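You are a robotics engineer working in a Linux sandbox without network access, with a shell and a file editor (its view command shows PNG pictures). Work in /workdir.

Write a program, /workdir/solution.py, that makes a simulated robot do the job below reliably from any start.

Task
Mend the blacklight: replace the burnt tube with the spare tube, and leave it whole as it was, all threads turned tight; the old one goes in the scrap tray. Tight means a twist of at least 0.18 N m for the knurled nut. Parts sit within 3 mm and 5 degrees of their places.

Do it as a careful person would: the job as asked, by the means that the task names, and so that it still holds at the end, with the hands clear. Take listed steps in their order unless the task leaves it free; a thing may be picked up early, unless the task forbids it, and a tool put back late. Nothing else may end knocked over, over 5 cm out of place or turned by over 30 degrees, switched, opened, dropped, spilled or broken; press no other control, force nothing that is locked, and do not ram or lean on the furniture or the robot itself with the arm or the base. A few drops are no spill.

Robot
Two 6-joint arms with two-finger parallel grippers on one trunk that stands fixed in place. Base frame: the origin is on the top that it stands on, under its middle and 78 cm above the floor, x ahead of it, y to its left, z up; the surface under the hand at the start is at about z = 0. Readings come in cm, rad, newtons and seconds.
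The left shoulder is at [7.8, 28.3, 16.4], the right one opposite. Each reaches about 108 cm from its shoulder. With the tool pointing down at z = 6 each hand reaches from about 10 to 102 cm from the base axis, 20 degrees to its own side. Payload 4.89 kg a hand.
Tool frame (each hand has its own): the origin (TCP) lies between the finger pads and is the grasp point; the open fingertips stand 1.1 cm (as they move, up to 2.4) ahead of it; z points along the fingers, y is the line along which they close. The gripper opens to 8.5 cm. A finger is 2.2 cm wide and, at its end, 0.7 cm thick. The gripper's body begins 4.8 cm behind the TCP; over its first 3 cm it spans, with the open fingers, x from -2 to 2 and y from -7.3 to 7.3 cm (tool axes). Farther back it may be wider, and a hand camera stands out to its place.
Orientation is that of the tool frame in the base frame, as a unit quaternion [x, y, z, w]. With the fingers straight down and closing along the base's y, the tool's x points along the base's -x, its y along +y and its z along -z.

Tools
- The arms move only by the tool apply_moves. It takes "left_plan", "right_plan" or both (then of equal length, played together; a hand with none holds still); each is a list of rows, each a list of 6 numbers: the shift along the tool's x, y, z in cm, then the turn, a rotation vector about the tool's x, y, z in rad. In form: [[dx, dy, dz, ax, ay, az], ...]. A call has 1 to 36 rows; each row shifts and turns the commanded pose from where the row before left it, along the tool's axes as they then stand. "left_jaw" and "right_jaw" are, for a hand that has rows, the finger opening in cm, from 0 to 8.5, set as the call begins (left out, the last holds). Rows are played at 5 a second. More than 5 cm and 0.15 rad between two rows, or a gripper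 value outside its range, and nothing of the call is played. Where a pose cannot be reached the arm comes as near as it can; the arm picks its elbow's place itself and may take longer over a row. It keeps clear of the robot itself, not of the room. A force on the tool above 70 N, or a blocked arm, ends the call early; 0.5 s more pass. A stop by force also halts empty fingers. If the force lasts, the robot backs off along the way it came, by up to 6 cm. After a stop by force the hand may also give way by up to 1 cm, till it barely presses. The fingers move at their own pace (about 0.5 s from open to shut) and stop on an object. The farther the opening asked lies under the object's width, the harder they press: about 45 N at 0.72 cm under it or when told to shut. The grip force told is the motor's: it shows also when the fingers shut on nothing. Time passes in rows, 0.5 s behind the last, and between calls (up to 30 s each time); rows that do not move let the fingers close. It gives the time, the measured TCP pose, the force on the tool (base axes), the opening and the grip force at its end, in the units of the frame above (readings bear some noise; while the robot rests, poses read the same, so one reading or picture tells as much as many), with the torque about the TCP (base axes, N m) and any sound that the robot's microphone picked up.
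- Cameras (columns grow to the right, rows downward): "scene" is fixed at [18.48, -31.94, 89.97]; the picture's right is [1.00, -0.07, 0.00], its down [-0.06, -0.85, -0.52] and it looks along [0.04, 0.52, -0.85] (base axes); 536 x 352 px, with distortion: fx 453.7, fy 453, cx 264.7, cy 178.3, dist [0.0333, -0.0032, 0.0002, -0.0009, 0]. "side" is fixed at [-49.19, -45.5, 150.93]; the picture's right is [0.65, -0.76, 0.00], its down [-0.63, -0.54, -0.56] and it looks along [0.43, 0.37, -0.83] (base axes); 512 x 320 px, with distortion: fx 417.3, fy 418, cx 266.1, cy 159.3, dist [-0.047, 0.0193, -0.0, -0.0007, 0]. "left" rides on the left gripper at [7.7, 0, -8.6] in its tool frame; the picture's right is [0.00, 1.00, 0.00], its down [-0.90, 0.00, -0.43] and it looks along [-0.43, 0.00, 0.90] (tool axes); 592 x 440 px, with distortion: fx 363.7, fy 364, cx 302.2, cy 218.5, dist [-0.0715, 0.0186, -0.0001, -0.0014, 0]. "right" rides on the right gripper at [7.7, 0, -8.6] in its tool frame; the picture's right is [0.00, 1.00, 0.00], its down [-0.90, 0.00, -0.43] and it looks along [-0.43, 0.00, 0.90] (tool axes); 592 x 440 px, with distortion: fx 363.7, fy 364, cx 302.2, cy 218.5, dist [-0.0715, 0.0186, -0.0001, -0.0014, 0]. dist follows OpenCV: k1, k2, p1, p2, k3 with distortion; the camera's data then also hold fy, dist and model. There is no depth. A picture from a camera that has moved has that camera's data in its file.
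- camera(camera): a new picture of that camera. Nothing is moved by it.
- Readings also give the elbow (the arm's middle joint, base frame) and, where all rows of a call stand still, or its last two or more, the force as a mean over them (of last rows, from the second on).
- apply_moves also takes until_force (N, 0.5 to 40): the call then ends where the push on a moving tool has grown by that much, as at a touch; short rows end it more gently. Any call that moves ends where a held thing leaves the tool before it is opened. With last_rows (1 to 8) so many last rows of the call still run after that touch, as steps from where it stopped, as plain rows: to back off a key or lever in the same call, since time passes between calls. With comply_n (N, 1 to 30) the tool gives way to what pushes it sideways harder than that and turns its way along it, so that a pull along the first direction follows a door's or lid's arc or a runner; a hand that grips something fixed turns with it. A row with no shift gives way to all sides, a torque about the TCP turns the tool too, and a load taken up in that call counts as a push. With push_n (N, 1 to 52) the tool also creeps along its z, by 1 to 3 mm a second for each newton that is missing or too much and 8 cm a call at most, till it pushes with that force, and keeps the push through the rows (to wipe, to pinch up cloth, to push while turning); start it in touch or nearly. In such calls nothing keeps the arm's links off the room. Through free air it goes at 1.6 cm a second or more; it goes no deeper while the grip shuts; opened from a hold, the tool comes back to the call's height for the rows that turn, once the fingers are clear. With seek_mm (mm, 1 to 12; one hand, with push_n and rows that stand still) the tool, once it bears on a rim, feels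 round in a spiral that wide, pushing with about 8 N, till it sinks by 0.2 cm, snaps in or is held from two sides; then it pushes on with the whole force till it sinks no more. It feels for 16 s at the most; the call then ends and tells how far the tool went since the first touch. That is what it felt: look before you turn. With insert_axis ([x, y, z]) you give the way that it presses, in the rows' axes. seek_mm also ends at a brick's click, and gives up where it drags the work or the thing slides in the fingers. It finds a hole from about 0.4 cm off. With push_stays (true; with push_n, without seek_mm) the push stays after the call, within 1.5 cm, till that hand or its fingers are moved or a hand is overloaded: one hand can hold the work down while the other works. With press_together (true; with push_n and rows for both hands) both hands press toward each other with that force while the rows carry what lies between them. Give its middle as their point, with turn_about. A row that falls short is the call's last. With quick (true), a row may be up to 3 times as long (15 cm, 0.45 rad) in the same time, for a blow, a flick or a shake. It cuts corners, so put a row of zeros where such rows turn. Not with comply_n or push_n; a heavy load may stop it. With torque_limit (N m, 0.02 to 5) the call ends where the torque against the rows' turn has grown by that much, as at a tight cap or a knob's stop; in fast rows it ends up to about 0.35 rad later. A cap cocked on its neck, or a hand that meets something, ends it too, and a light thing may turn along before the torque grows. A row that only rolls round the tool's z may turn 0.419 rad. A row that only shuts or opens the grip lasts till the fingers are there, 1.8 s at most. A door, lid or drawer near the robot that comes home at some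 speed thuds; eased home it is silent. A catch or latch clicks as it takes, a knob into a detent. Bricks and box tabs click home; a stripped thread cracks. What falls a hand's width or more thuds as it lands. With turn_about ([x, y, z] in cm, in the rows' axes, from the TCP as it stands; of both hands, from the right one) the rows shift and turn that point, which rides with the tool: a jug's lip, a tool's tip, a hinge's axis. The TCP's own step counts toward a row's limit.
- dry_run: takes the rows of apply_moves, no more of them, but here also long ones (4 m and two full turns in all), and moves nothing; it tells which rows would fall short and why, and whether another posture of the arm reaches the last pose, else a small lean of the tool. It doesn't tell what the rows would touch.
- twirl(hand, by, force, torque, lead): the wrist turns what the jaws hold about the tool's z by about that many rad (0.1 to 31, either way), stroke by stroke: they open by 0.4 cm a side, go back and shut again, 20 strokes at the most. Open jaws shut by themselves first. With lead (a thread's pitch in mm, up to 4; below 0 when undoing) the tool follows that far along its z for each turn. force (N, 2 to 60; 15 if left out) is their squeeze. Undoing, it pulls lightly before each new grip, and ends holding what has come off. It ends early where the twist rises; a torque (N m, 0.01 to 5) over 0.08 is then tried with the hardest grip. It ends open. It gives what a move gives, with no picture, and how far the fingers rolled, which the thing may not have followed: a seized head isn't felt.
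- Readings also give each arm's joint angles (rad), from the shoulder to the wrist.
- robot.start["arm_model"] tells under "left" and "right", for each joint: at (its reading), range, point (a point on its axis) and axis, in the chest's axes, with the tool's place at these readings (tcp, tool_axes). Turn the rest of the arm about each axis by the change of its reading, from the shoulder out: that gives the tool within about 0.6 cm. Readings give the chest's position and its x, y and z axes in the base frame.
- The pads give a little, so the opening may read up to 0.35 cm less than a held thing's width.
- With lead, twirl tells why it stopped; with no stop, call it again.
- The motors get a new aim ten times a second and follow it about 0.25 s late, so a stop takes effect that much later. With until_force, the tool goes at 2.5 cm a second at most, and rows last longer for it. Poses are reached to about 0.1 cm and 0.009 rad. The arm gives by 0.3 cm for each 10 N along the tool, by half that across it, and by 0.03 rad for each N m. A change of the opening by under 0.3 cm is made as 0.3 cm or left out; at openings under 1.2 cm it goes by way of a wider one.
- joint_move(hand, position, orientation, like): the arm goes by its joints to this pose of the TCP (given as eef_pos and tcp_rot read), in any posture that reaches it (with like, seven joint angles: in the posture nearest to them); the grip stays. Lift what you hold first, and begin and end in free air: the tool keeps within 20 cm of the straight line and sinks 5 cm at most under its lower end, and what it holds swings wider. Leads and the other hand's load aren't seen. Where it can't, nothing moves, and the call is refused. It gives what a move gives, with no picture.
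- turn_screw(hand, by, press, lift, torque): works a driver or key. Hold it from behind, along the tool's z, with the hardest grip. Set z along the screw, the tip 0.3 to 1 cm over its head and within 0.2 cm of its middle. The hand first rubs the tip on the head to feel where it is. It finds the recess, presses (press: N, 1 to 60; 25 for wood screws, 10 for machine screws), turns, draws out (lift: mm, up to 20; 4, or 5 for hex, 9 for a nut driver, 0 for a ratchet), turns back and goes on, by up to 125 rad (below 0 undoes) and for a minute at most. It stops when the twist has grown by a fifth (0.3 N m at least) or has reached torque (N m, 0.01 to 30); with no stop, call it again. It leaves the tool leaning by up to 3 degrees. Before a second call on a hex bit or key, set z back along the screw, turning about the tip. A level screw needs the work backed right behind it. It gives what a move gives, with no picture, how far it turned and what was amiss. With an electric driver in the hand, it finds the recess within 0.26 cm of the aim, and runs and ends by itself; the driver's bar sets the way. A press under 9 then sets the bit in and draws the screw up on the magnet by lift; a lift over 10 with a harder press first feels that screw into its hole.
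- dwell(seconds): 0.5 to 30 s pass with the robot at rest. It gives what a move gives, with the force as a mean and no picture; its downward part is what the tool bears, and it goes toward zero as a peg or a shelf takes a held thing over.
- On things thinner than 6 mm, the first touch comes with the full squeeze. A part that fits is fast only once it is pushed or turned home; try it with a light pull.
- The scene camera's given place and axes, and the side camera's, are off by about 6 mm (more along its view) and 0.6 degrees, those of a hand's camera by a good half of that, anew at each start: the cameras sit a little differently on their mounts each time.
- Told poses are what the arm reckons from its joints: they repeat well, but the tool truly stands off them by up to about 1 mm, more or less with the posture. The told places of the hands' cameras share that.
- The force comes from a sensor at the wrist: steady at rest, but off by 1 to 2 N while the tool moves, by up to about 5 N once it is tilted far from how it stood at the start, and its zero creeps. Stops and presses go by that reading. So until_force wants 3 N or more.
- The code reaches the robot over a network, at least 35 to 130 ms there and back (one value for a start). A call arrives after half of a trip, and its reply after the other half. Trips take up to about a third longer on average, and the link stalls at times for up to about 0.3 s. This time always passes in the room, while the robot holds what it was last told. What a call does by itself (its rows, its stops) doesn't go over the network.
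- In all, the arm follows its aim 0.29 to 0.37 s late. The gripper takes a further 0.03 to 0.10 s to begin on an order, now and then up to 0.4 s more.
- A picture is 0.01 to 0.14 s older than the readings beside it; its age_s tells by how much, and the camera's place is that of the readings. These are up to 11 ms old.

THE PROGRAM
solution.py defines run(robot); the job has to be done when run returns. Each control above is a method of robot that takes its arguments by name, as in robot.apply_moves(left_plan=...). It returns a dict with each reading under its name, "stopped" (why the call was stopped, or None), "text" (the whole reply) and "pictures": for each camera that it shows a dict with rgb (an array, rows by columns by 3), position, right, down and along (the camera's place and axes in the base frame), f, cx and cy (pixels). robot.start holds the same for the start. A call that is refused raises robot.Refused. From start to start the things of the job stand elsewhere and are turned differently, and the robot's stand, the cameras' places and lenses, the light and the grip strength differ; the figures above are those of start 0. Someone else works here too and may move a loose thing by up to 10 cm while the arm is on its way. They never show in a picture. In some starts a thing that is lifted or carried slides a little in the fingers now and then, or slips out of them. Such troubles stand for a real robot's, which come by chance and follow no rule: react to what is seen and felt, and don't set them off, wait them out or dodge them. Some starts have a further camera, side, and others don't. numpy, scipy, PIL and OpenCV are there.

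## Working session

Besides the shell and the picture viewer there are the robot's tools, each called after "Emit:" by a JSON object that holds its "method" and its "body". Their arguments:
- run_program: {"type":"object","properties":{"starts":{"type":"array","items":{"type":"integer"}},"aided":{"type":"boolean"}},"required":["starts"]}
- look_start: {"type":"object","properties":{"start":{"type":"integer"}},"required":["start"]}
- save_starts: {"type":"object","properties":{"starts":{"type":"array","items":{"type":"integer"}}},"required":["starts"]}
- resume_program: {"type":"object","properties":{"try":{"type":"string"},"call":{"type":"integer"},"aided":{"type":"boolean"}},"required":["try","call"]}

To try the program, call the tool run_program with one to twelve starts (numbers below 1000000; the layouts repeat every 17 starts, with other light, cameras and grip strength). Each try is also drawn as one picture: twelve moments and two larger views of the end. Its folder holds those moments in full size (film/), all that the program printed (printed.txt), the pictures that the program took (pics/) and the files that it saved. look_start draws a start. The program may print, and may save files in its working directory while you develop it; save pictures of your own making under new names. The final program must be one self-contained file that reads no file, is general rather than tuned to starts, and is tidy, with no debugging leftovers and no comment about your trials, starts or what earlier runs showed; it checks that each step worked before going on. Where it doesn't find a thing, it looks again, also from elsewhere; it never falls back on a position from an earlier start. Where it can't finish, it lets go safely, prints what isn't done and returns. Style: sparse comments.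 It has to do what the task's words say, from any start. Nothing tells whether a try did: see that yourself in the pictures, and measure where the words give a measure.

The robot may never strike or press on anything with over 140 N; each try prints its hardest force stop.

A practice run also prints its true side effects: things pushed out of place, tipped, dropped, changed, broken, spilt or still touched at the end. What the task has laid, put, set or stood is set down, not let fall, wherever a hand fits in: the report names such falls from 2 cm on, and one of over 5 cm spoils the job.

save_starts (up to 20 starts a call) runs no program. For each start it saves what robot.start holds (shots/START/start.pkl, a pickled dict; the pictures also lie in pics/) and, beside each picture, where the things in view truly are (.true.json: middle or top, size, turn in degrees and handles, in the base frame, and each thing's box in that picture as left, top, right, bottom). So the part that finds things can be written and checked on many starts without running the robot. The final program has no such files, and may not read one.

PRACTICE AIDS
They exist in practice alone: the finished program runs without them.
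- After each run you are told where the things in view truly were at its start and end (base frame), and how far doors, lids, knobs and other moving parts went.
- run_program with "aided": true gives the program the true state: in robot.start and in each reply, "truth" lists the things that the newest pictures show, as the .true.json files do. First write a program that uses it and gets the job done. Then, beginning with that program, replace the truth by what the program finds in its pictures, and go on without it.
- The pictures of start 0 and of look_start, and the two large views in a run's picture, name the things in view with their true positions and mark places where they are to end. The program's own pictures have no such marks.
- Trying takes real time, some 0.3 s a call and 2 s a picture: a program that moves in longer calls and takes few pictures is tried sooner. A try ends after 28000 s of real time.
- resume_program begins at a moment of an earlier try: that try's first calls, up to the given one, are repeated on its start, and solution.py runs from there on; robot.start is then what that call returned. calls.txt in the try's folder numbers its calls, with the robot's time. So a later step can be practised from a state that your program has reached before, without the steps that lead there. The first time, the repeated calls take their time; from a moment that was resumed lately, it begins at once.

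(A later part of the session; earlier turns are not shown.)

```bash
cd /workdir; ls runs/033_start1; cat runs/033_start1/log.txt | cut -c1-220 | tail -60
```

```text
calls.txt
film
film.png
log.txt
meta.pkl
pics
printed.txt
solution.py
 256.6    dry r [ 6.25 30.25  3.28] z[-0.27  0.11 -0.96] y158 n31 'right hand would fall short: row 29, 30, 31 (row 29: the arm would meet the other arm; short by 2.9 cm and 0.0 rad; no clear posture reaches the last pos
 256.6    dry r [ 6.25 30.25  3.28] z[-0.27  0.11 -0.96] y158 n36 'right hand would fall short: row 34, 35, 36 (row 34: the arm would meet the other arm; short by 0.5 cm and 0.0 rad; no clear posture reaches the last pos
 256.6    dry r [ 5.25 30.05  3.28] z[ 0.21  0.21 -0.96] y45 n14 "right hand would fall short: row 13, 14 (row 13: the arm would meet the robot's body; short by 2.3 cm and 0.0 rad; no clear posture reaches the last pose 
 256.6    dry r [ 5.25 30.05  3.28] z[ 0.21  0.21 -0.96] y45 n23 "right hand would fall short: row 22, 23 (row 22: the arm would meet the robot's body; short by 2.3 cm and 0.0 rad; no clear posture reaches the last pose 
 256.6    dry r [ 6.12 30.05  3.28] z[-0.21  0.21 -0.96] y135 n34 "right hand would fall short: row 33, 34 (row 33: the arm would meet the robot's body; short by 2.2 cm and 0.0 rad; no clear posture reaches the last pose
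 256.6    dry r [ 6.12 30.05  3.28] z[-0.21  0.21 -0.96] y135 n36 "right hand would fall short: row 35, 36 (row 35: the arm would meet the robot's body; short by 2.1 cm and 0.0 rad; no clear posture reaches the last pose
 256.6    dry r [ 5.45 29.92  3.28] z[ 0.11  0.27 -0.96] y68 n15 'right hand would fall short: row 14, 15 (row 14: the arm would meet the other arm; short by 1.0 cm and 0.0 rad; no clear posture reaches the last pose fro
 256.6    dry r [ 5.45 29.92  3.28] z[ 0.11  0.27 -0.96] y68 n36 'right hand would fall short: row 36 (row 36: the arm would meet the other arm; short by 4.5 cm and 0.0 rad; no clear posture reaches the last pose from he
 256.6    dry r [ 4.98 31.19  3.12] z[ 0.34 -0.34 -0.88] y-45 n15 'right hand would fall short: row 11, 12, 13, 14, 15 (row 11: the arm would meet the other arm; short by 2.8 cm and 0.052 rad; no clear posture reaches th
 256.6    dry r [ 4.98 31.19  3.12] z[ 0.34 -0.34 -0.88] y-45 n25 'right hand would fall short: row 21, 22, 23, 24, 25 (row 21: the arm would meet the other arm; short by 3.9 cm and 0.0 rad; no clear posture reaches the 
 256.6    dry r [ 5.92 29.92  3.28] z[-0.11  0.27 -0.96] y112 n36 'right hand would fall short: row 35, 36 (row 35: the arm would meet the other arm; short by 1.0 cm and 0.0 rad; no clear posture reaches the last pose fr
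 256.6    dry r [ 5.92 29.92  3.28] z[-0.11  0.27 -0.96] y112 n36 'right hand would fall short: row 35, 36 (row 35: the arm would meet the other arm; short by 1.2 cm and 0.0 rad; no clear posture reaches the last pose fr
 256.6    dry r [ 6.39 31.19  3.12] z[-0.34 -0.34 -0.88] y-135 n24 'right hand would fall short: row 19, 20, 21, 22 (row 19: the arm would meet the other arm; short by 1.3 cm and 0.07 rad; no clear posture reaches the la
 256.6    dry r [ 6.39 31.19  3.12] z[-0.34 -0.34 -0.88] y-135 n35 'right hand would fall short: row 31, 32, 33, 34, 35 (row 31: the arm would meet the other arm; short by 2.8 cm and 0.0 rad; no clear posture reaches the
 256.6    dry r [ 6.6  30.86  3.12] z[-0.44 -0.18 -0.88] y-158 n27 'right hand would fall short: row 22, 23, 24, 25, 26, 27 (row 22: the arm would meet the other arm; short by 1.4 cm and 0.087 rad; no clear posture reach
 256.6    dry r [ 6.6  30.86  3.12] z[-0.44 -0.18 -0.88] y-158 n36 'right hand would fall short: row 33, 34, 35, 36 (row 33: the arm would meet the other arm; short by 4.4 cm and 0.0 rad; no clear posture reaches the las
 256.6    dry r [ 4.77 30.86  3.12] z[ 0.44 -0.18 -0.88] y-23 n15 'right hand would fall short: row 11, 12, 13, 14, 15 (row 11: the arm would meet the other arm; short by 2.7 cm and 0.035 rad; no clear posture reaches th
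 256.6    dry r [ 4.77 30.86  3.12] z[ 0.44 -0.18 -0.88] y-23 n23 'right hand would fall short: row 19, 20, 21, 22, 23 (row 19: the arm would meet the other arm; short by 4.1 cm and 0.0 rad; no clear posture reaches the 
 256.6    dry r [ 5.68 29.87  3.28] z[ 0.    0.3  -0.96] y90 n36 'right hand would fall short: row 35, 36 (row 35: the arm would meet the other arm; short by 0.7 cm and 0.0 rad; no clear posture reaches the last pose fro
 256.6    dry r [ 5.68 29.87  3.28] z[ 0.    0.3  -0.96] y90 n36 'right hand would fall short: row 35, 36 (row 35: the arm would meet the other arm; short by 0.9 cm and 0.0 rad; no clear posture reaches the last pose fro
 256.6    dry r [ 4.69 30.48  3.12] z[ 0.48  0.   -0.88] y0 n15 'right hand would fall short: row 12, 13, 14, 15 (row 12: the arm would meet the other arm; short by 3.8 cm and 0.035 rad; no clear posture reaches the last
 256.6    dry r [ 4.69 30.48  3.12] z[ 0.48  0.   -0.88] y0 n20 'right hand would fall short: row 16, 17, 18, 19, 20 (row 16: the arm would meet the other arm; short by 1.2 cm and 0.0 rad; no clear posture reaches the la
 256.6    dry r [ 6.68 30.48  3.12] z[-0.48  0.   -0.88] y180 n30 'right hand would fall short: row 26, 27, 28, 29, 30 (row 26: the arm would meet the other arm; short by 0.6 cm and 0.052 rad; no clear posture reaches th
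 256.6    dry r [ 6.68 30.48  3.12] z[-0.48  0.   -0.88] y180 n36 'right hand would fall short: row 33, 34, 35, 36 (row 33: the arm would meet the other arm; short by 1.4 cm and 0.0 rad; no clear posture reaches the last
 256.6    dry r [ 4.77 30.1   3.12] z[ 0.44  0.18 -0.88] y22 n14 "right hand would fall short: row 13, 14 (row 13: the arm would meet the robot's body; short by 3.1 cm and 0.0 rad; no clear posture reaches the last pose 
 256.6    dry r [ 4.77 30.1   3.12] z[ 0.44  0.18 -0.88] y22 n23 "right hand would fall short: row 22, 23 (row 22: the arm would meet the robot's body; short by 3.1 cm and 0.0 rad; no clear posture reaches the last pose 
 256.6    dry r [ 6.6  30.1   3.12] z[-0.44  0.18 -0.88] y158 n32 "right hand would fall short: row 31, 32 (row 31: the arm would meet the robot's body; short by 3.2 cm and 0.0 rad; no clear posture reaches the last pose
 256.6    dry r [ 6.6  30.1   3.12] z[-0.44  0.18 -0.88] y158 n36 "right hand would fall short: row 35, 36 (row 35: the arm would meet the robot's body; short by 3.2 cm and 0.0 rad; no clear posture reaches the last pose
 271.9    mv r [-19.08 -35.99  59.89] y0 e[ 0.01  0.03 -0.04] F[0.3 0.4 0.2] T[-0.06  0.06  0.03] o8.47 g0.1  
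 277.4    mv l [27.97 22.03 40.04] y-0 e[-0.03  0.02  0.03] F[0.4 0.3 0.5] T[-0.04  0.03  0.  ] o8.53 g0.1  
 278.5    mv l [27.99 21.98 40.03] y-0 e[-0.01 -0.01  0.02] F[-0.1 -0.1  0. ] T[ 0.02 -0.02  0.01] o8.53 g0.0  
 278.5    dry l [ 5.04 29.45  3.03] z[ 0.31  0.49 -0.82] y42 n15 "left hand would fall short: row 15 (row 15: the arm would meet the robot's body; short by 2.8 cm and 0.0 rad; no clear posture reaches the last pose from 
 278.5    dry l [ 5.04 29.45  3.03] z[ 0.31  0.49 -0.82] y42 n24 "left hand would fall short: row 24 (row 24: the arm would meet the robot's body; short by 2.8 cm and 0.0 rad; no clear posture reaches the last pose from 
 278.5    dry l [ 4.56 29.26  2.62] z[ 0.53  0.57 -0.62] y47 n17 "left hand would fall short: row 17 (row 17: the arm would meet the robot's body; short by 1.6 cm and 0.0 rad; no clear posture reaches the last pose from 
 278.5    dry l [ 4.56 29.26  2.62] z[ 0.53  0.57 -0.62] y47 n27 "left hand would fall short: row 27 (row 27: the arm would meet the robot's body; short by 1.6 cm and 0.0 rad; no clear posture reaches the last pose from 
 284.2    mv l [-19.02  36.03  60.06] y-0 e[0.01 0.01 0.02] F[ 0.3 -0.5  0.2] T[ 0.08  0.01 -0.02] o8.53 g0.1  
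 289.1    mv r [24.95  0.01 42.  ] y0 e[-0.03 -0.    0.  ] F[0.5 0.1 0.1] T[0.   0.07 0.03] o8.47 g0.0  
 290.1    mv r [24.9   0.02 42.02] y0 e[-0.08  0.    0.02] F[ 0.4 -0.4  0.2] T[0.06 0.06 0.03] o8.47 g0.0  
 290.1    dry r [ 4.98 29.78  3.12] z[ 0.34  0.34 -0.88] y45 n14 "right hand would fall short: row 13, 14 (row 13: the arm would meet the robot's body; short by 0.7 cm and 0.0 rad; no clear posture reaches the last pose 
 290.1    dry r [ 4.98 29.78  3.12] z[ 0.34  0.34 -0.88] y45 n24 "right hand would fall short: row 19, 20, 21, 22 (row 19: the arm would meet the robot's body; short by 0.7 cm and 0.0 rad; no clear posture reaches the la
 290.1    dry r [ 6.39 29.78  3.12] z[-0.34  0.34 -0.88] y135 n35 "right hand would fall short: row 34, 35 (row 34: the arm would meet the robot's body; short by 1.0 cm and 0.0 rad; no clear posture reaches the last pose
 290.1    dry r [ 6.39 29.78  3.12] z[-0.34  0.34 -0.88] y135 n36 "right hand would fall short: row 35, 36 (row 35: the arm would meet the robot's body; short by 1.7 cm and 0.0 rad; no clear posture reaches the last pose
 290.1    dry r [ 5.3  29.56  3.12] z[ 0.18  0.44 -0.88] y68 n16 "right hand would fall short: row 12, 13, 14 (row 12: the arm would meet the robot's body; short by 2.3 cm and 0.07 rad; another posture of the arm reaches
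 290.1    dry r [ 5.3  29.56  3.12] z[ 0.18  0.44 -0.88] y68 n36 "right hand would fall short: row 34, 35, 36 (row 34: the arm would meet the robot's body; short by 0.9 cm and 0.157 rad; another posture of the arm reache
 290.1    dry r [ 6.92 30.99  2.89] z[-0.6  -0.25 -0.76] y-158 n28 'right hand would fall short: row 23, 24, 25, 26, 27, 28 (row 23: the arm would meet the other arm; short by 1.6 cm and 0.105 rad; no clear posture reach
 290.1    dry r [ 6.92 30.99  2.89] z[-0.6  -0.25 -0.76] y-158 n36 'right hand would fall short: row 33, 34, 35, 36 (row 33: the arm would meet the other arm; short by 3.7 cm and 0.0 rad; no clear posture reaches the las
 290.1    dry r [ 4.45 30.99  2.89] z[ 0.6  -0.25 -0.76] y-23 n15 'right hand would fall short: row 11, 12, 13, 14, 15 (row 11: the arm would meet the other arm; short by 3.4 cm and 0.052 rad; no clear posture reaches th
 290.1    dry r [ 4.45 30.99  2.89] z[ 0.6  -0.25 -0.76] y-23 n24 'right hand would fall short: row 19, 20, 21, 22 (row 19: the arm would meet the other arm; short by 1.2 cm and 0.0 rad; no clear posture reaches the last
 290.1 grasp knurled nut right 5.356 3.600 [-0.   -0.    2.07]
 300.4    mv r [ 5.7  26.13  9.28] y90 e[ 0.01 -0.    0.01] F[ 0.7 -0.5  0.4] T[0.06 0.04 0.07] o3.6 g0.0  
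 300.4 track knurled nut/T #3 ok e0.61 c0.82 s1.00 at [ 5.26 30.94  1.3 ] y-135.2 t0.0 ERR [0.16 0.04 0.  ] 0.0 tt90
 302.0    mv r [ 5.15 28.5   5.7 ] y87 e[-0.01  0.   -0.04] F[ 0.3 -0.7  0.8] T[ 0.05 -0.02  0.03] o3.6 g0.1  
 304.2    mv r [ 5.21 29.91  3.11] y87 e[-0.   -0.02 -0.01] F[ 0.9 -0.6  0.5] T[0.06 0.05 0.08] o3.6 g0.0  
 305.7    mv r [ 5.22 29.88  3.11] y87 e[ 0.01 -0.04 -0.  ] F[ 0.56 -0.69  0.55] T[0.11 0.02 0.05] o2.61 g33.9  
 306.8    mv r [ 5.22 29.9   3.6 ] y87 e[ 0.   -0.02 -0.01] F[ 0.3 -0.6 -1.2] T[ 0.14 -0.01  0.01] o2.61 g33.9  
 308.8    mv r [ 5.06 27.47  3.6 ] y87 e[ 0.01  0.04 -0.01] F[ 0.8 -0.2  0.2] T[-0.02  0.07  0.05] o2.61 g34.2  
 310.1    mv r [ 5.08 27.43  7.12] y87 e[ 0.03 -0.    0.01] F[ 0.4 -0.6 -1. ] T[0.11 0.02 0.02] o2.61 g33.7  
 310.1 hold knurled nut/T #4 ok e0.56 c0.82 s0.82 at [ 5.23 28.47  5.36] y-135.2 t0.1 ERR [0.03 0.07 0.06] -0.0 tt89 rel [0.07 0.13 2.04]
 310.1 TURN UP knurled nut 1 0.850
 310.1 TROUBLE there is no room to set the knurled nut down
```

```bash
cd /workdir; wc -l src/*; cat src/f_hands.py
```

```text
   278 src/a_motion.py
   199 src/aided.py
   127 src/b_view.py
   211 src/c_shapes.py
   163 src/d_match.py
   350 src/e_bench.py
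    32 src/exp1.py
    29 src/exp2.py
   494 src/f_hands.py
   360 src/g_job.py
   150 src/h_dev.py
  2393 total


# ---------------------------------------------------------------- taking and putting

    """A part slipped or something has moved: the step has to be begun anew."""


Grasp = namedtuple("Grasp", "cost tool hold opening width")
OPEN, RAIL_OPENING, SQUEEZE, CAMERA = 8.5, 1.05, 0.3, (7.7, 0, -8.6)
LEVELS = (4.0, 8.7, 9.7, 12.0, 19.0)  # heights at which a load may be carried
LANE_X = 22.0  # detours pass here, between the robot and the leaflet


def openings(shape):
    if shape in PLATES:
        return shape.width + 1.0, shape.width + 0.5
    return (3.7, 3.1) if shape in NUTS else (3.4, 2.4, 1.9)


def twins(shape):
    """The turns that leave a shape the same, each with how far it leans the hand sideways."""
    if shape in (NUT, UPTURNED_NUT):
        return [(flat(0, 0, 0, yaw), 0.0) for yaw in np.arange(20) * PI / 10]
    leans = (0.0,) if shape in PLATES else (0.0, -0.13, 0.13, -0.26, 0.26, -0.38, 0.38)
    return [(flat(0, 0, 0, yaw) @ frame(axes=turn([lean, 0, 0])), abs(lean)) for yaw in (0, PI) for lean in leans]


def best_along(shape):
    """A plate is held off its middle, so that the camera looks past its end."""
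    return 3.0 if shape in PLATES else 0.0


def is_plain(shape, hold):
    """Whether a thing sits in the fingers as it must for fitting."""
    grip = inverse(hold)
    slack = 0.2 if shape in NUTS else 2.5 if shape in PLATES else 1.3
    return (abs(grip[0, 3] - best_along(shape)) < slack and tilt_of(grip) > PI - 0.13
            and grip[2, 3] < fingertip(shape.width) + 0.25)


def unease(tool):
    """Low for a hand that has its camera to the right and does not hang over what stands behind the work."""
    ahead = tool[:3, :3] @ np.array([[10, 0, -7], [0, 6, -4.8], [0, -6, -4.8], [0, 0, -25]]).T
    return 0.1 * abs(wrap(yaw_of(tool) + PI / 2)) + 0.12 * max(0, (ahead[0] - 0.7 * ahead[2]).max() - 2.7)


def alike(a, b):
    return apart(a, b) < 0.6 and norm(a[:3, :3] - b[:3, :3]) < 0.05


def pinches(shape, pose):
    """Ways to grip a plate by an end, with one finger in its window; only a finger's corner holds in the pane's."""
    width, air = PLATE_END - shape.window, 0.6 * abs(pose[2, 1])
    floor, leans = (0.1, [0.3, 0.6, 0.9]) if shape is PANE else (0.25 - shape.top - air, [0, 0.3, 0.6, 0.9])
    for end, side, lean in product((0, PI), (-1, 1), {*leans, *np.negative(leans)}):
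        tips = frame([PLATE_END - width / 2, 0, floor + 1.1 * abs(np.sin(lean))], turn([lean, 0, 0]))
        grip = flat(0, 0, 0, end) @ tips @ down(0, 0, fingertip(width), side * PI / 2)
        tool = pose @ grip
        cost = 3 + 3 * abs(lean) + unease(tool) - 2 * pose[:2, 2] @ tool[:2, 0]
        yield Grasp(cost, tool, inverse(grip), width + 0.7, width)


def rail_grips(shape, pose):
    """Ways to grip a plate that stands on its edge, by its upper rail."""
    upright = frame(axes=turn([-np.sign(pose[2, 1]) * PI / 2, 0, 0]))
    for along, yaw, depth, opening in product((0, 3, -3), (0, PI), (1.8, 1.0), (2.8, 1.9)):
        grip = upright @ down(along, 0, shape.width / 2 - depth + fingertip(shape.height), yaw)
        cost = 5 - depth - 0.5 * opening + 0.2 * abs(along) + unease(pose @ grip)
        yield Grasp(cost, pose @ grip, inverse(grip), opening, shape.height)


def odd_grips(pose):
    """Ways to grip a nut that lies on its rim from any side, to fetch it out of a corner."""
    for yaw, lean in product(np.arange(16) * PI / 8, (0, 0.3, 0.5, 0.7, 0.9, 1.2)):
        tool = flat(*pose[:3, 3], yaw) @ frame(axes=turn([0, -lean, 0])) @ down(0, 0, fingertip(NUT.width) - 0.35, 0)
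        yield Grasp(4.5 + lean + unease(tool), tool, inverse(tool) @ pose, 3.6, NUT.height)


def grasps(shape, pose):
    """Ways to grip a thing, the plainest first. A nut that is to be turned over is taken with the camera low."""
    alongs = (0.0, 0.5, -0.5) if shape in NUTS else (0.0, 1.5, -1.5, 3.0, -3.0, 4.5, -4.5, 6.0, -6.0)
    raises = (0.0, 0.25, 0.7) if shape in NUTS else (0.0, 0.25)
    best_pitch = 0.6 * (shape in (TIPPED_NUT, UPTURNED_NUT))
    found = list(pinches(shape, pose) if shape in PLATES else odd_grips(pose) if shape is TIPPED_NUT else ())
    if shape in PLATES and abs(pose[2, 1]) > 0.85:
        found += rail_grips(shape, pose)
    for (twin, lean), along, pitch, (rank, opening), raised in product(twins(shape), alongs, np.arange(-3, 4) * 0.3,
                                                                       enumerate(openings(shape)), raises):
        if raised and (lean or pitch):
            continue
        grip = frame([along, 0, 0], turn([0, pitch, 0])) @ down(0, 0, 0, 0)
        tips = corners(box(1.1, opening / 2 + 0.7, [fingertip(shape.width)] * 2))
        margin = 0.1 if lean else 0.25 + max(raised, 0.6 * min(abs(pose[2, 1]), 0.3) * (shape in PLATES))
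        depth = (margin - shape.height / 2 - carry(twin @ grip, tips)[:, 2].min()) / -(twin @ grip)[2, 2]
        if depth < fingertip(shape.width) + (-0.2 if shape is TIPPED_NUT else 0.9 * abs(pitch) - 0.12):
            grip = grip @ frame(-UP * depth)
            tool = pose @ twin @ grip
            cost = (1.5 if shape in NUTS else 0.2) * abs(along - best_along(shape)) + 0.2 * rank + unease(tool)
            cost += 1.6 * abs(pitch - best_pitch) + 3 * lean + min(6 * raised, 2)
            if twin[0, 0] < 0 and shape in (TIPPED_NUT, *PLATES):
                cost += 1.5
                grip = flat(0, 0, 0, PI * (shape is TIPPED_NUT)) @ grip
            cost += 2.2 * (shape in PLATES and not is_plain(shape, inverse(grip)))
            found.append(Grasp(cost, tool, inverse(grip), opening, shape.width))
    return sorted(found, key=lambda grasp: grasp.cost)


class Hand(Arm):
    """An arm with its camera and its load; hold is the load's pose in the frame of the aim."""

    def __init__(self, robot, name):
        super().__init__(robot, name)
        self.mount, self.load, self.hold = np.eye(4), None, None

    @property
    def pressing(self):
        return self.reading("finger_force") > 5

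    @property
    def pinching(self):
        return self.load.shape in PLATES and self.opening < self.load.shape.width - 0.6

    def releases(self):
        """Openings that let the load go, the widest first."""
        return (self.opening + 0.8,) if self.pinching else openings(self.load.shape)

    def turns(self):
        """How the load may be turned for setting down. A pinched plate may be set on an edge, to topple flat."""
        shape, ways = self.load.shape, []
        if not self.pinching:
            return twins(shape)
        rolls = (1.1,) if self.opening < RAIL_OPENING else (0.0, 0.3, 0.6, 0.9)
        for (twin, _), roll in product(twins(shape), {*rolls, *np.negative(rolls)}):
            edge = np.array([0, np.sign(roll) * shape.width / 2, shape.top])
            ways.append((twin @ frame([0, np.clip(roll, -0.6, 0.6), 0] - edge, turn([roll, 0, 0])) @ frame(edge), 0.0))
        return ways

    def look(self):
        view = View(self.robot.camera(camera=self.name)["pictures"][self.name], self.mount)
        view.hide(self.pose, fingers(self.opening))
        return view

    def play(self, poses, jaw=None, **options):
        done = super().play(poses, jaw, **options)
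        log_move(self, done)  # DEV
        if self.load:
            self.load.pose = self.aim @ self.hold
            if not self.pressing:
                print(f"The {self.load.name} slipped out of the fingers.")
                self.load.lost, self.load = True, None
                log("SLIP")  # DEV
                raise Again
        return done

    def points(self):
        """Points of the tool and of its load, in the tool frame."""
        load = np.zeros((0, 3))
        if self.load:
            load = carry(self.hold, filled(box(*self.load.shape.size / 2), 1.0))
        return tool_points(self.opening), load

    def raised(self, pose, level):
        """The pose, high enough for the tool and its load to be above this level."""
        return shifted(pose, UP * max(0, level - carry(pose, np.vstack(self.points()))[:, 2].min()))

    def measure_hold(self, view):
        """Finds how the load sits in the fingers; False if it does not show."""
        shape, pose = self.load.shape, self.aim @ self.hold
        spread = np.array([0.1, 0.07, 0.4, 0, 0.01, 0] if shape in NUTS else [0.4, 0.08, 0.35, 0.01, 0.04, 0.008])
        if self.pinching:
            spread = np.array([0.1, 0.3, 0.3, 0.04, 0.03, 0.01])
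        match = best_of([locate(view, guise, pose, spread)
                         for guise in ((NUT, UPTURNED_NUT) if shape in (NUT, UPTURNED_NUT) else (shape,))], 0.84)
        if not self.pinching and not (match.good and match.edges > (0.7 if shape in PLATES else 0.62)):
            slides = product((-0.6, 0, 0.6), np.arange(-3, 4) / 4) if shape in NUTS else product(range(-7, 8, 2), [0])
            best = best_of([locate(view, match.shape, pose @ frame([slide, 0, 0], turn([0, pitch, 0])),
                                   spread * [2.5, 1, 1.5, 1, 4, 1]) for slide, pitch in slides])
            match = best if best.good and best.score > match.score + 0.08 else match
        fair = match.edges > 0.7 * shape.least[0] and match.colour > 0.8 * shape.least[1]
        match = match._replace(good=fair or likely(match))
        log("hold", match, self.load, inverse(self.aim) @ match.pose)  # DEV
        if match.good:
            self.load.shape, self.load.pose, self.hold = match.shape, match.pose, inverse(self.aim) @ match.pose
        return match.good


class Worker:
    """Finds, takes, carries and sets down parts. The right hand works; the left one fetches."""

    def __init__(self, robot):
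        self.right, self.left = Hand(robot, "right"), Hand(robot, "left")
        self.hand = self.right
        self.bench = Bench([self.right.base, self.left.base])

    def use(self, hand):
        if hand is not self.hand:
            self.hand.park()
            self.hand = hand
            hand.come_to(down(28, 22, 40, 0) if hand is self.left else down(25, 0, 42, 0))

    def is_clear(self, poses):
        tool, load = self.hand.points()
        points = np.vstack([tool, load])
        return all(self.bench.clearance(np.vstack([carry(pose, points), self.hand.wrist_points(pose)]),
                                        self.hand.load) > 0.7
                   and self.bench.clear_of_robot(carry(pose, load)) for pose in poses)

    def reaches(self, hand, pose):
        return hand.within_reach(pose) and self.bench.clearance(hand.wrist_points(pose)) > 1

    def route(self, goal, *beyond):
        """Waypoints to a pose above the goal that pass over everything, if the arm can go on from there."""
        hand = self.hand
        if not all(self.reaches(hand, pose) for pose in (goal, *beyond)):
            return None
        refused = 0
        for level, turn_at in product(LEVELS if hand.load else (11.5,), (None, 0.5, 0.25, 0.75, 0, 1)):
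            start, end = hand.raised(hand.aim, level), hand.raised(goal, level)
            ways = [start, end]
            if turn_at is not None:
                middle = start[:3, 3] + turn_at * (end[:3, 3] - start[:3, 3])
                middle[0] = max(LANE_X, min(start[0, 3], end[0, 3]))
                ways[1:1] = frame(middle, start[:3, :3]), frame(middle, end[:3, :3])
            poses = [pose for a, b in zip(ways, ways[1:]) for pose in hand.line(a, b, 1.5)]
            if refused < 2 and all(map(hand.within_reach, ways)) and self.is_clear([end, start, *poses]):
                if hand.can_go(*ways, goal, *beyond):
                    return ways
                refused += 1
        return None

    def travel(self, goal, jaw=None):
        ways = self.route(goal)
        return bool(ways) and self.hand.go(*ways, goal, jaw=jaw)

    def viewpoints(self, part):
        """Poses from which to look for a part: over its last place, then over the whole table."""
        if part.pose is not None and part is not self.bench.lamp:
            x, y, _ = part.pose[:3, 3]
            for hand, (shift, z), side in product((self.right, self.left), ((1, 26), (7, 26), (1, 33)), (1, -1)):
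                pose = down(np.clip(x + side * shift, 14, 30), y, z, PI * (side < 0))
                if hand is self.right or y > 25:
                    yield hand, pose
        y = 0 if self.bench.lamp.pose is None else self.bench.lamp.pose[1, 3]
        for y in (y, 24, -20, 10, -8):
            yield self.right, down(26, y, 41, 0)
        for x, y, yaw in ((24, -8, PI), (24, 16, PI), (28, -34, -PI / 2)):
            yield self.right, down(x, y, 36, yaw)
        for x, y, yaw in ((30, 28, 0), (30, 46, 0), (28, 62, 0), (30, 40, PI)):
            yield self.left, down(x, y, 36, yaw)

    def find(self, part):
        """Looks for the part till it is found; gives the picture that shows it."""
        for _ in range(2):
            for hand, pose in self.viewpoints(part):
                if hand.within_reach(pose) and (hand is self.hand or not self.hand.load):
                    self.use(hand)
                    if self.travel(pose, None if hand.load else OPEN):
                        view = hand.look()
                        if hand.load:
                            view.hide(hand.load.pose, [box(*hand.load.shape.size / 2)])
                        if self.bench.search(view, part):
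                            return view
            part.mistaken = []
        raise Trouble(f"the {part.name} was not found")

    def look_over(self):
        """Takes a picture of the table round the lamp from high up."""
        self.use(self.right)
        if self.bench.lamp.lost:
            self.find(self.bench.lamp)
        x, y, _ = self.bench.lamp.pose[:3, 3]
        if not any(self.travel(down(x + 9, share * y, 40, 0), OPEN) for share in (1, 0.7, 0.3)):
            raise Trouble("the table cannot be looked over")
        view = self.right.look()
        self.bench.survey(view)
        return view

    def has_room(self, part, tool, opening):
        """Whether the fingers can get to this pose and shut on the part."""
        points, shut = tool_points(opening), tool_points(min(opening, part.shape.width))
        return all(self.bench.clearance(carry(tool, swept), part) > 0.05
                   for swept in (points, points - 2 * UP, points - 4 * UP, shut))

    def plan_grasp(self, part, failed):
        """The first grasp that has room and that an arm reaches, with the way there."""
        fetch = 0 if part.pose[1, 3] > 20 else 2
        options = [(grasp.cost // 1.3 + extra, hand, grasp) for grasp in grasps(part.shape, part.pose)
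                   for hand, extra in ((self.right, 0), (self.left, fetch + 0.5))]
        ruled_out = {hand: [grasp.tool for grasp in failed] for hand in (self.right, self.left)}
        top = carry(part.pose, corners(box(*0.35 * part.shape.size[:2], [part.shape.height / 2] * 2)))
        for _, hand, grasp in sorted(options, key=lambda option: option[0]):
            if (self.reaches(hand, grasp.tool) and not any(alike(grasp.tool, tool) for tool in ruled_out[hand])
                    and self.has_room(part, grasp.tool, grasp.opening)):
                hover = grasp.tool @ frame(-UP * 7)
                hover = hover if tilt_of(grasp.tool) < PI - 0.1 else at_height(hover, max(14, hover[2, 3]))
                tracked = part.shape not in TUBES and grasp.width > RAIL_OPENING
                if tracked and not self.bench.shows(part, top, carry(hover, CAMERA)):
                    continue
                self.use(hand)
                ways = self.route(hover, grasp.tool)
                if ways:
                    return grasp, [*ways, hover]
                ruled_out[hand].append(grasp.tool)
        return None, None

    def take(self, part):
        """Ends with the part in a hand, lifted off its place."""
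        bench, failed = self.bench, []
        for _ in range(12):
            if part in bench.mounted and bench.lamp.lost:
                self.find(bench.lamp)
            if part.lost:
                bench.refresh(self.find(part), part)
            shape, planned = part.shape, part.pose
            grasp, ways = self.plan_grasp(part, failed)
            hand = self.hand
            if not grasp:
                log("NO GRASP", None, part)  # DEV
                self.work_free(part)
                failed = []
                continue
            log("grasp", None, part, None, hand.name, grasp.cost, grasp.opening, grasp.hold[:3, 3])  # DEV
            if not hand.go(*ways, jaw=grasp.opening):
                failed.append(grasp)
                hand.go(hand.raised(hand.aim, 20))
                self.look_over()
            elif grasp.width > RAIL_OPENING and not bench.track(hand.look(), part):  # a standing plate is edge-on here
                part.mistaken.append(planned)
                failed.append(grasp)
            elif part.shape is shape and apart(planned, part.pose) < 1.5 and angle_between(planned, part.pose) < 0.15:
                tool = part.pose @ inverse(planned) @ grasp.tool
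                if not any(self.has_room(part, tool, grasp.opening - slack) for slack in (0, 0.2)):
                    continue
                hand.go(tool @ inverse(grasp.tool) @ hand.aim, tool @ frame(-UP * 3))
                hand.touch(tool, 5, 0.4)
                if apart(hand.aim, tool) < (0.3 if grasp.width == shape.width else 0.6):
                    hand.grip(grasp.width - SQUEEZE)
                    if hand.pressing and (shape is TIPPED_NUT or abs(hand.opening - grasp.width) < 0.3):
                        bench.vacated.append(Part(shape, part.pose))
                        if not is_plain(shape, grasp.hold):
                            part.awkward.append(part.pose)
                        hand.load, hand.hold, part.mistaken = part, inverse(hand.aim) @ tool @ grasp.hold, []
                        return self.lift()
                    hand.grip(grasp.opening)
                log("MISSED", None, part)  # DEV
                failed.append(grasp)
                hand.go(ways[-1])
                if not bench.track(hand.look(), part):
                    part.mistaken.append(planned)
        raise Trouble(f"the {part.name} could not be gripped")

    def way_out(self, part):
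        """The shift that draws a steep plate off what it leans on, or a hemmed-in thing into the open."""
        bench, pose, shape = self.bench, part.pose, part.shape
        slope = np.arcsin(pose[2, 1])
        if shape in PLATES and abs(slope) > 0.4:
            return -np.sign(slope) * ray(yaw_of(pose) + PI / 2) * (shape.width * (1 - np.cos(slope)) / 2 + 1.2)
        area = carry(pose, filled(box(*shape.size[:2] / 2 + 1, 0), 0.5))

        def crowding(shift):
            points = area + np.outer([0.4, 0.7, 1], shift)[:, None]
            return np.mean(covered(points, bench.others(part), 0) | ~bench.bare(points))

        return min((3 * ray(k * PI / 4) for k in range(8)), key=crowding)

    def work_free(self, part):
        """For a part that offers no grip: drags it with the shut fingers, or has it looked for again."""
        bench, hand, planned = self.bench, self.right, part.pose
        if part in bench.mounted:
            bench.lamp.lost = True
            return
        self.look_over()
        shift, part.lost = self.way_out(part), True
        top = min(part.shape.height / (abs(planned[2, 2]) + 0.01), part.shape.width) / 2
        for yaw in yaw_of(planned) + np.array([1, 3, 0, 2]) * PI / 2:
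            tool = down(*planned[:3, 3] + UP * (top + fingertip(0) + 0.1), yaw)
            if self.has_room(part, tool, 0) and self.route(at_height(tool, 16), tool, shifted(tool, shift)):
                self.travel(at_height(tool, 16), OPEN)
                standing = part.shape in PLATES and abs(planned[2, 1]) > 0.95
                if standing or bench.track(hand.look(), part) and apart(planned, part.pose) < 1.5:
                    return self.drag(part, shifted(tool, part.pose[:3, 3] - planned[:3, 3]), shift)
                if not part.lost:
                    return
        part.mistaken.append(planned)

    def drag(self, part, tool, shift):
        hand = self.hand
        log("DRAG", None, part, None, shift)  # DEV
        hand.go(at_height(tool, hand.aim[2, 3]), shifted(tool, UP * 3), jaw=0)
        hand.touch(shifted(tool, -UP * 1.5), 3, 0.3)
        hand.play(hand.path([shifted(hand.aim, shift)], norm(shift) / 30), push_n=7)
        hand.aim = down(*hand.pose[:3, 3], yaw_of(hand.aim))
        hand.go(at_height(hand.aim, 16))
        part.pose, part.lost = shifted(part.pose, shift), True
        self.bench.refresh(self.find(part), part)

    def lift(self):
        hand, bench = self.hand, self.bench
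        part, (_, load) = hand.load, hand.points()
        if part in bench.mounted:
            bench.mounted.remove(part)
            if hand.touch(shifted(hand.aim, UP * 0.8), 25, 0.12 if part.shape not in PLATES else 0.4):
                raise Trouble(f"the {part.name} does not come off")
        axis = min(bench.pillars, key=lambda pillar: norm(hand.aim[:2, 3] - pillar[0]))[0]
        away = np.append(part.pose[:2, 3] - axis, 0) / norm(part.pose[:2, 3] - axis)
        for distance in range(9):
            if bench.clear_of_robot(carry(shifted(hand.aim, away * distance + UP * 5), load)):
                break
        if distance:
            hand.go(shifted(hand.aim, UP * 0.5), step=0.8)
            hand.touch(shifted(hand.aim, away * (distance + 0.5)), 3, 0.4)
        level = next((level for level in LEVELS
                      if level > part.pose[2, 3] and self.is_clear([hand.raised(hand.aim, level)])), 12.0)
        hand.go(hand.raised(hand.aim, level), step=2.5)
        return hand.measure_hold(hand.look())

    def plan_placing(self, goal, turns=None):
        """How to turn the load so that the hand has room at the goal, its opening there, and the way."""
        hand, shape = self.hand, self.hand.load.shape

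        def cost(option):
            tool = goal @ option[0] @ inverse(hand.hold)
            backwards = shape in PLATES and (goal @ option[0])[:3, 0] @ self.bench.lamp.pose[:3, 0] < -0.1
            roll = hand.posture(tool)[1] - hand.posture(hand.aim)[1]
            return 3 * tilt_of(option[0]) + 2 * backwards + unease(tool) + 0.05 * abs(roll)

        for twin, lean in sorted(turns or hand.turns(), key=cost):
            tool = goal @ twin @ inverse(hand.hold)
            for opening in hand.releases()[bool(lean):]:
                points = carry(tool, tool_points(opening))
                rise = max(0.2 + 1.5 * lean, np.clip(0.1 - points[:, 2].min(), 0, 0.9))
                if self.bench.clearance(points + UP * rise, hand.load) > 0.05:
                    ways = self.route(tool)
                    if ways:
                        return twin, lean, opening, ways
                    break
        return None

    def line_up(self, base, seat, gap, tolerance):
        """Brings the load to this gap over its seat on the base, measuring both in the same pictures."""
        hand = self.hand
        ends = corners(box(*hand.load.shape.size / 2))
        for attempt in range(5):
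            view = hand.look()
            if not hand.measure_hold(view) and tolerance < 0.2:
                return False
            view.hide(hand.load.pose, hand.load.shape.bulk)
            if base in self.bench.parts and not self.bench.track(view, base):
                return False
            wanted = shifted(base.pose @ seat, UP * gap)
            miss = carry(wanted, ends) - carry(hand.load.pose, ends)
            if np.linalg.norm(miss * [1, 1, 0.3], axis=1).max() < tolerance * (1 + attempt / 3):
                break
            tool = wanted @ inverse(hand.hold)
            if not hand.go(at_height(tool, max(tool[2, 3], hand.aim[2, 3])), tool, step=2.5):
                return False
            if tolerance >= 0.2:
                break
        return True

    def let_go(self, opening, rise=0.0):
        hand = self.hand
        if rise:
            hand.go(shifted(hand.aim, UP * rise), settle=0)
        hand.load.lost, hand.load = False, None
        hand.grip(opening)
        back = hand.aim @ frame(-UP * 3)
        hand.go(back, at_height(back, max(14, back[2, 3] + 4)), step=2.5)

    def lay(self, base, seat, turns=None):
        """Sets the load down at a seat on the base. None if the hand cannot get there."""
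        hand, part = self.hand, self.hand.load
        plan = self.plan_placing(base.pose @ seat, turns)
        if not plan:
            return None
        twin, lean, opening, ways = plan
        if not (hand.go(*ways) and self.line_up(base, seat @ twin, 1.2, 0.3)):
            return False
        hand.touch(shifted(hand.aim, -UP * (part.pose[2, 3] - part.shape.height / 2 + 0.4)))
        self.let_go(opening, 1.2 * lean)
        part.pose = base.pose @ seat @ flat(0, 0, 0, yaw_of(twin))
        return self.bench.track(hand.look(), part, True) and apart(part.pose, base.pose @ seat) < 3

    def lay_aside(self, near, yaws, fit, turns=None, piles=()):
        """Sets the load down on one of the piles or on a free spot of the table, if it can be where that is fit."""
        part = self.hand.load
        for wanted in (fit, None):
            spots = chain(piles, self.bench.free_spots(part, near, yaws, 3.0 if turns else 1.5))
            for spot in islice((spot for spot in spots if not wanted or wanted(spot)), 40):
                laid = self.lay(Part(part.shape, spot), np.eye(4), turns)
                if laid is not None:
                    return laid
        raise Trouble(f"there is no room to set the {part.name} down")
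```

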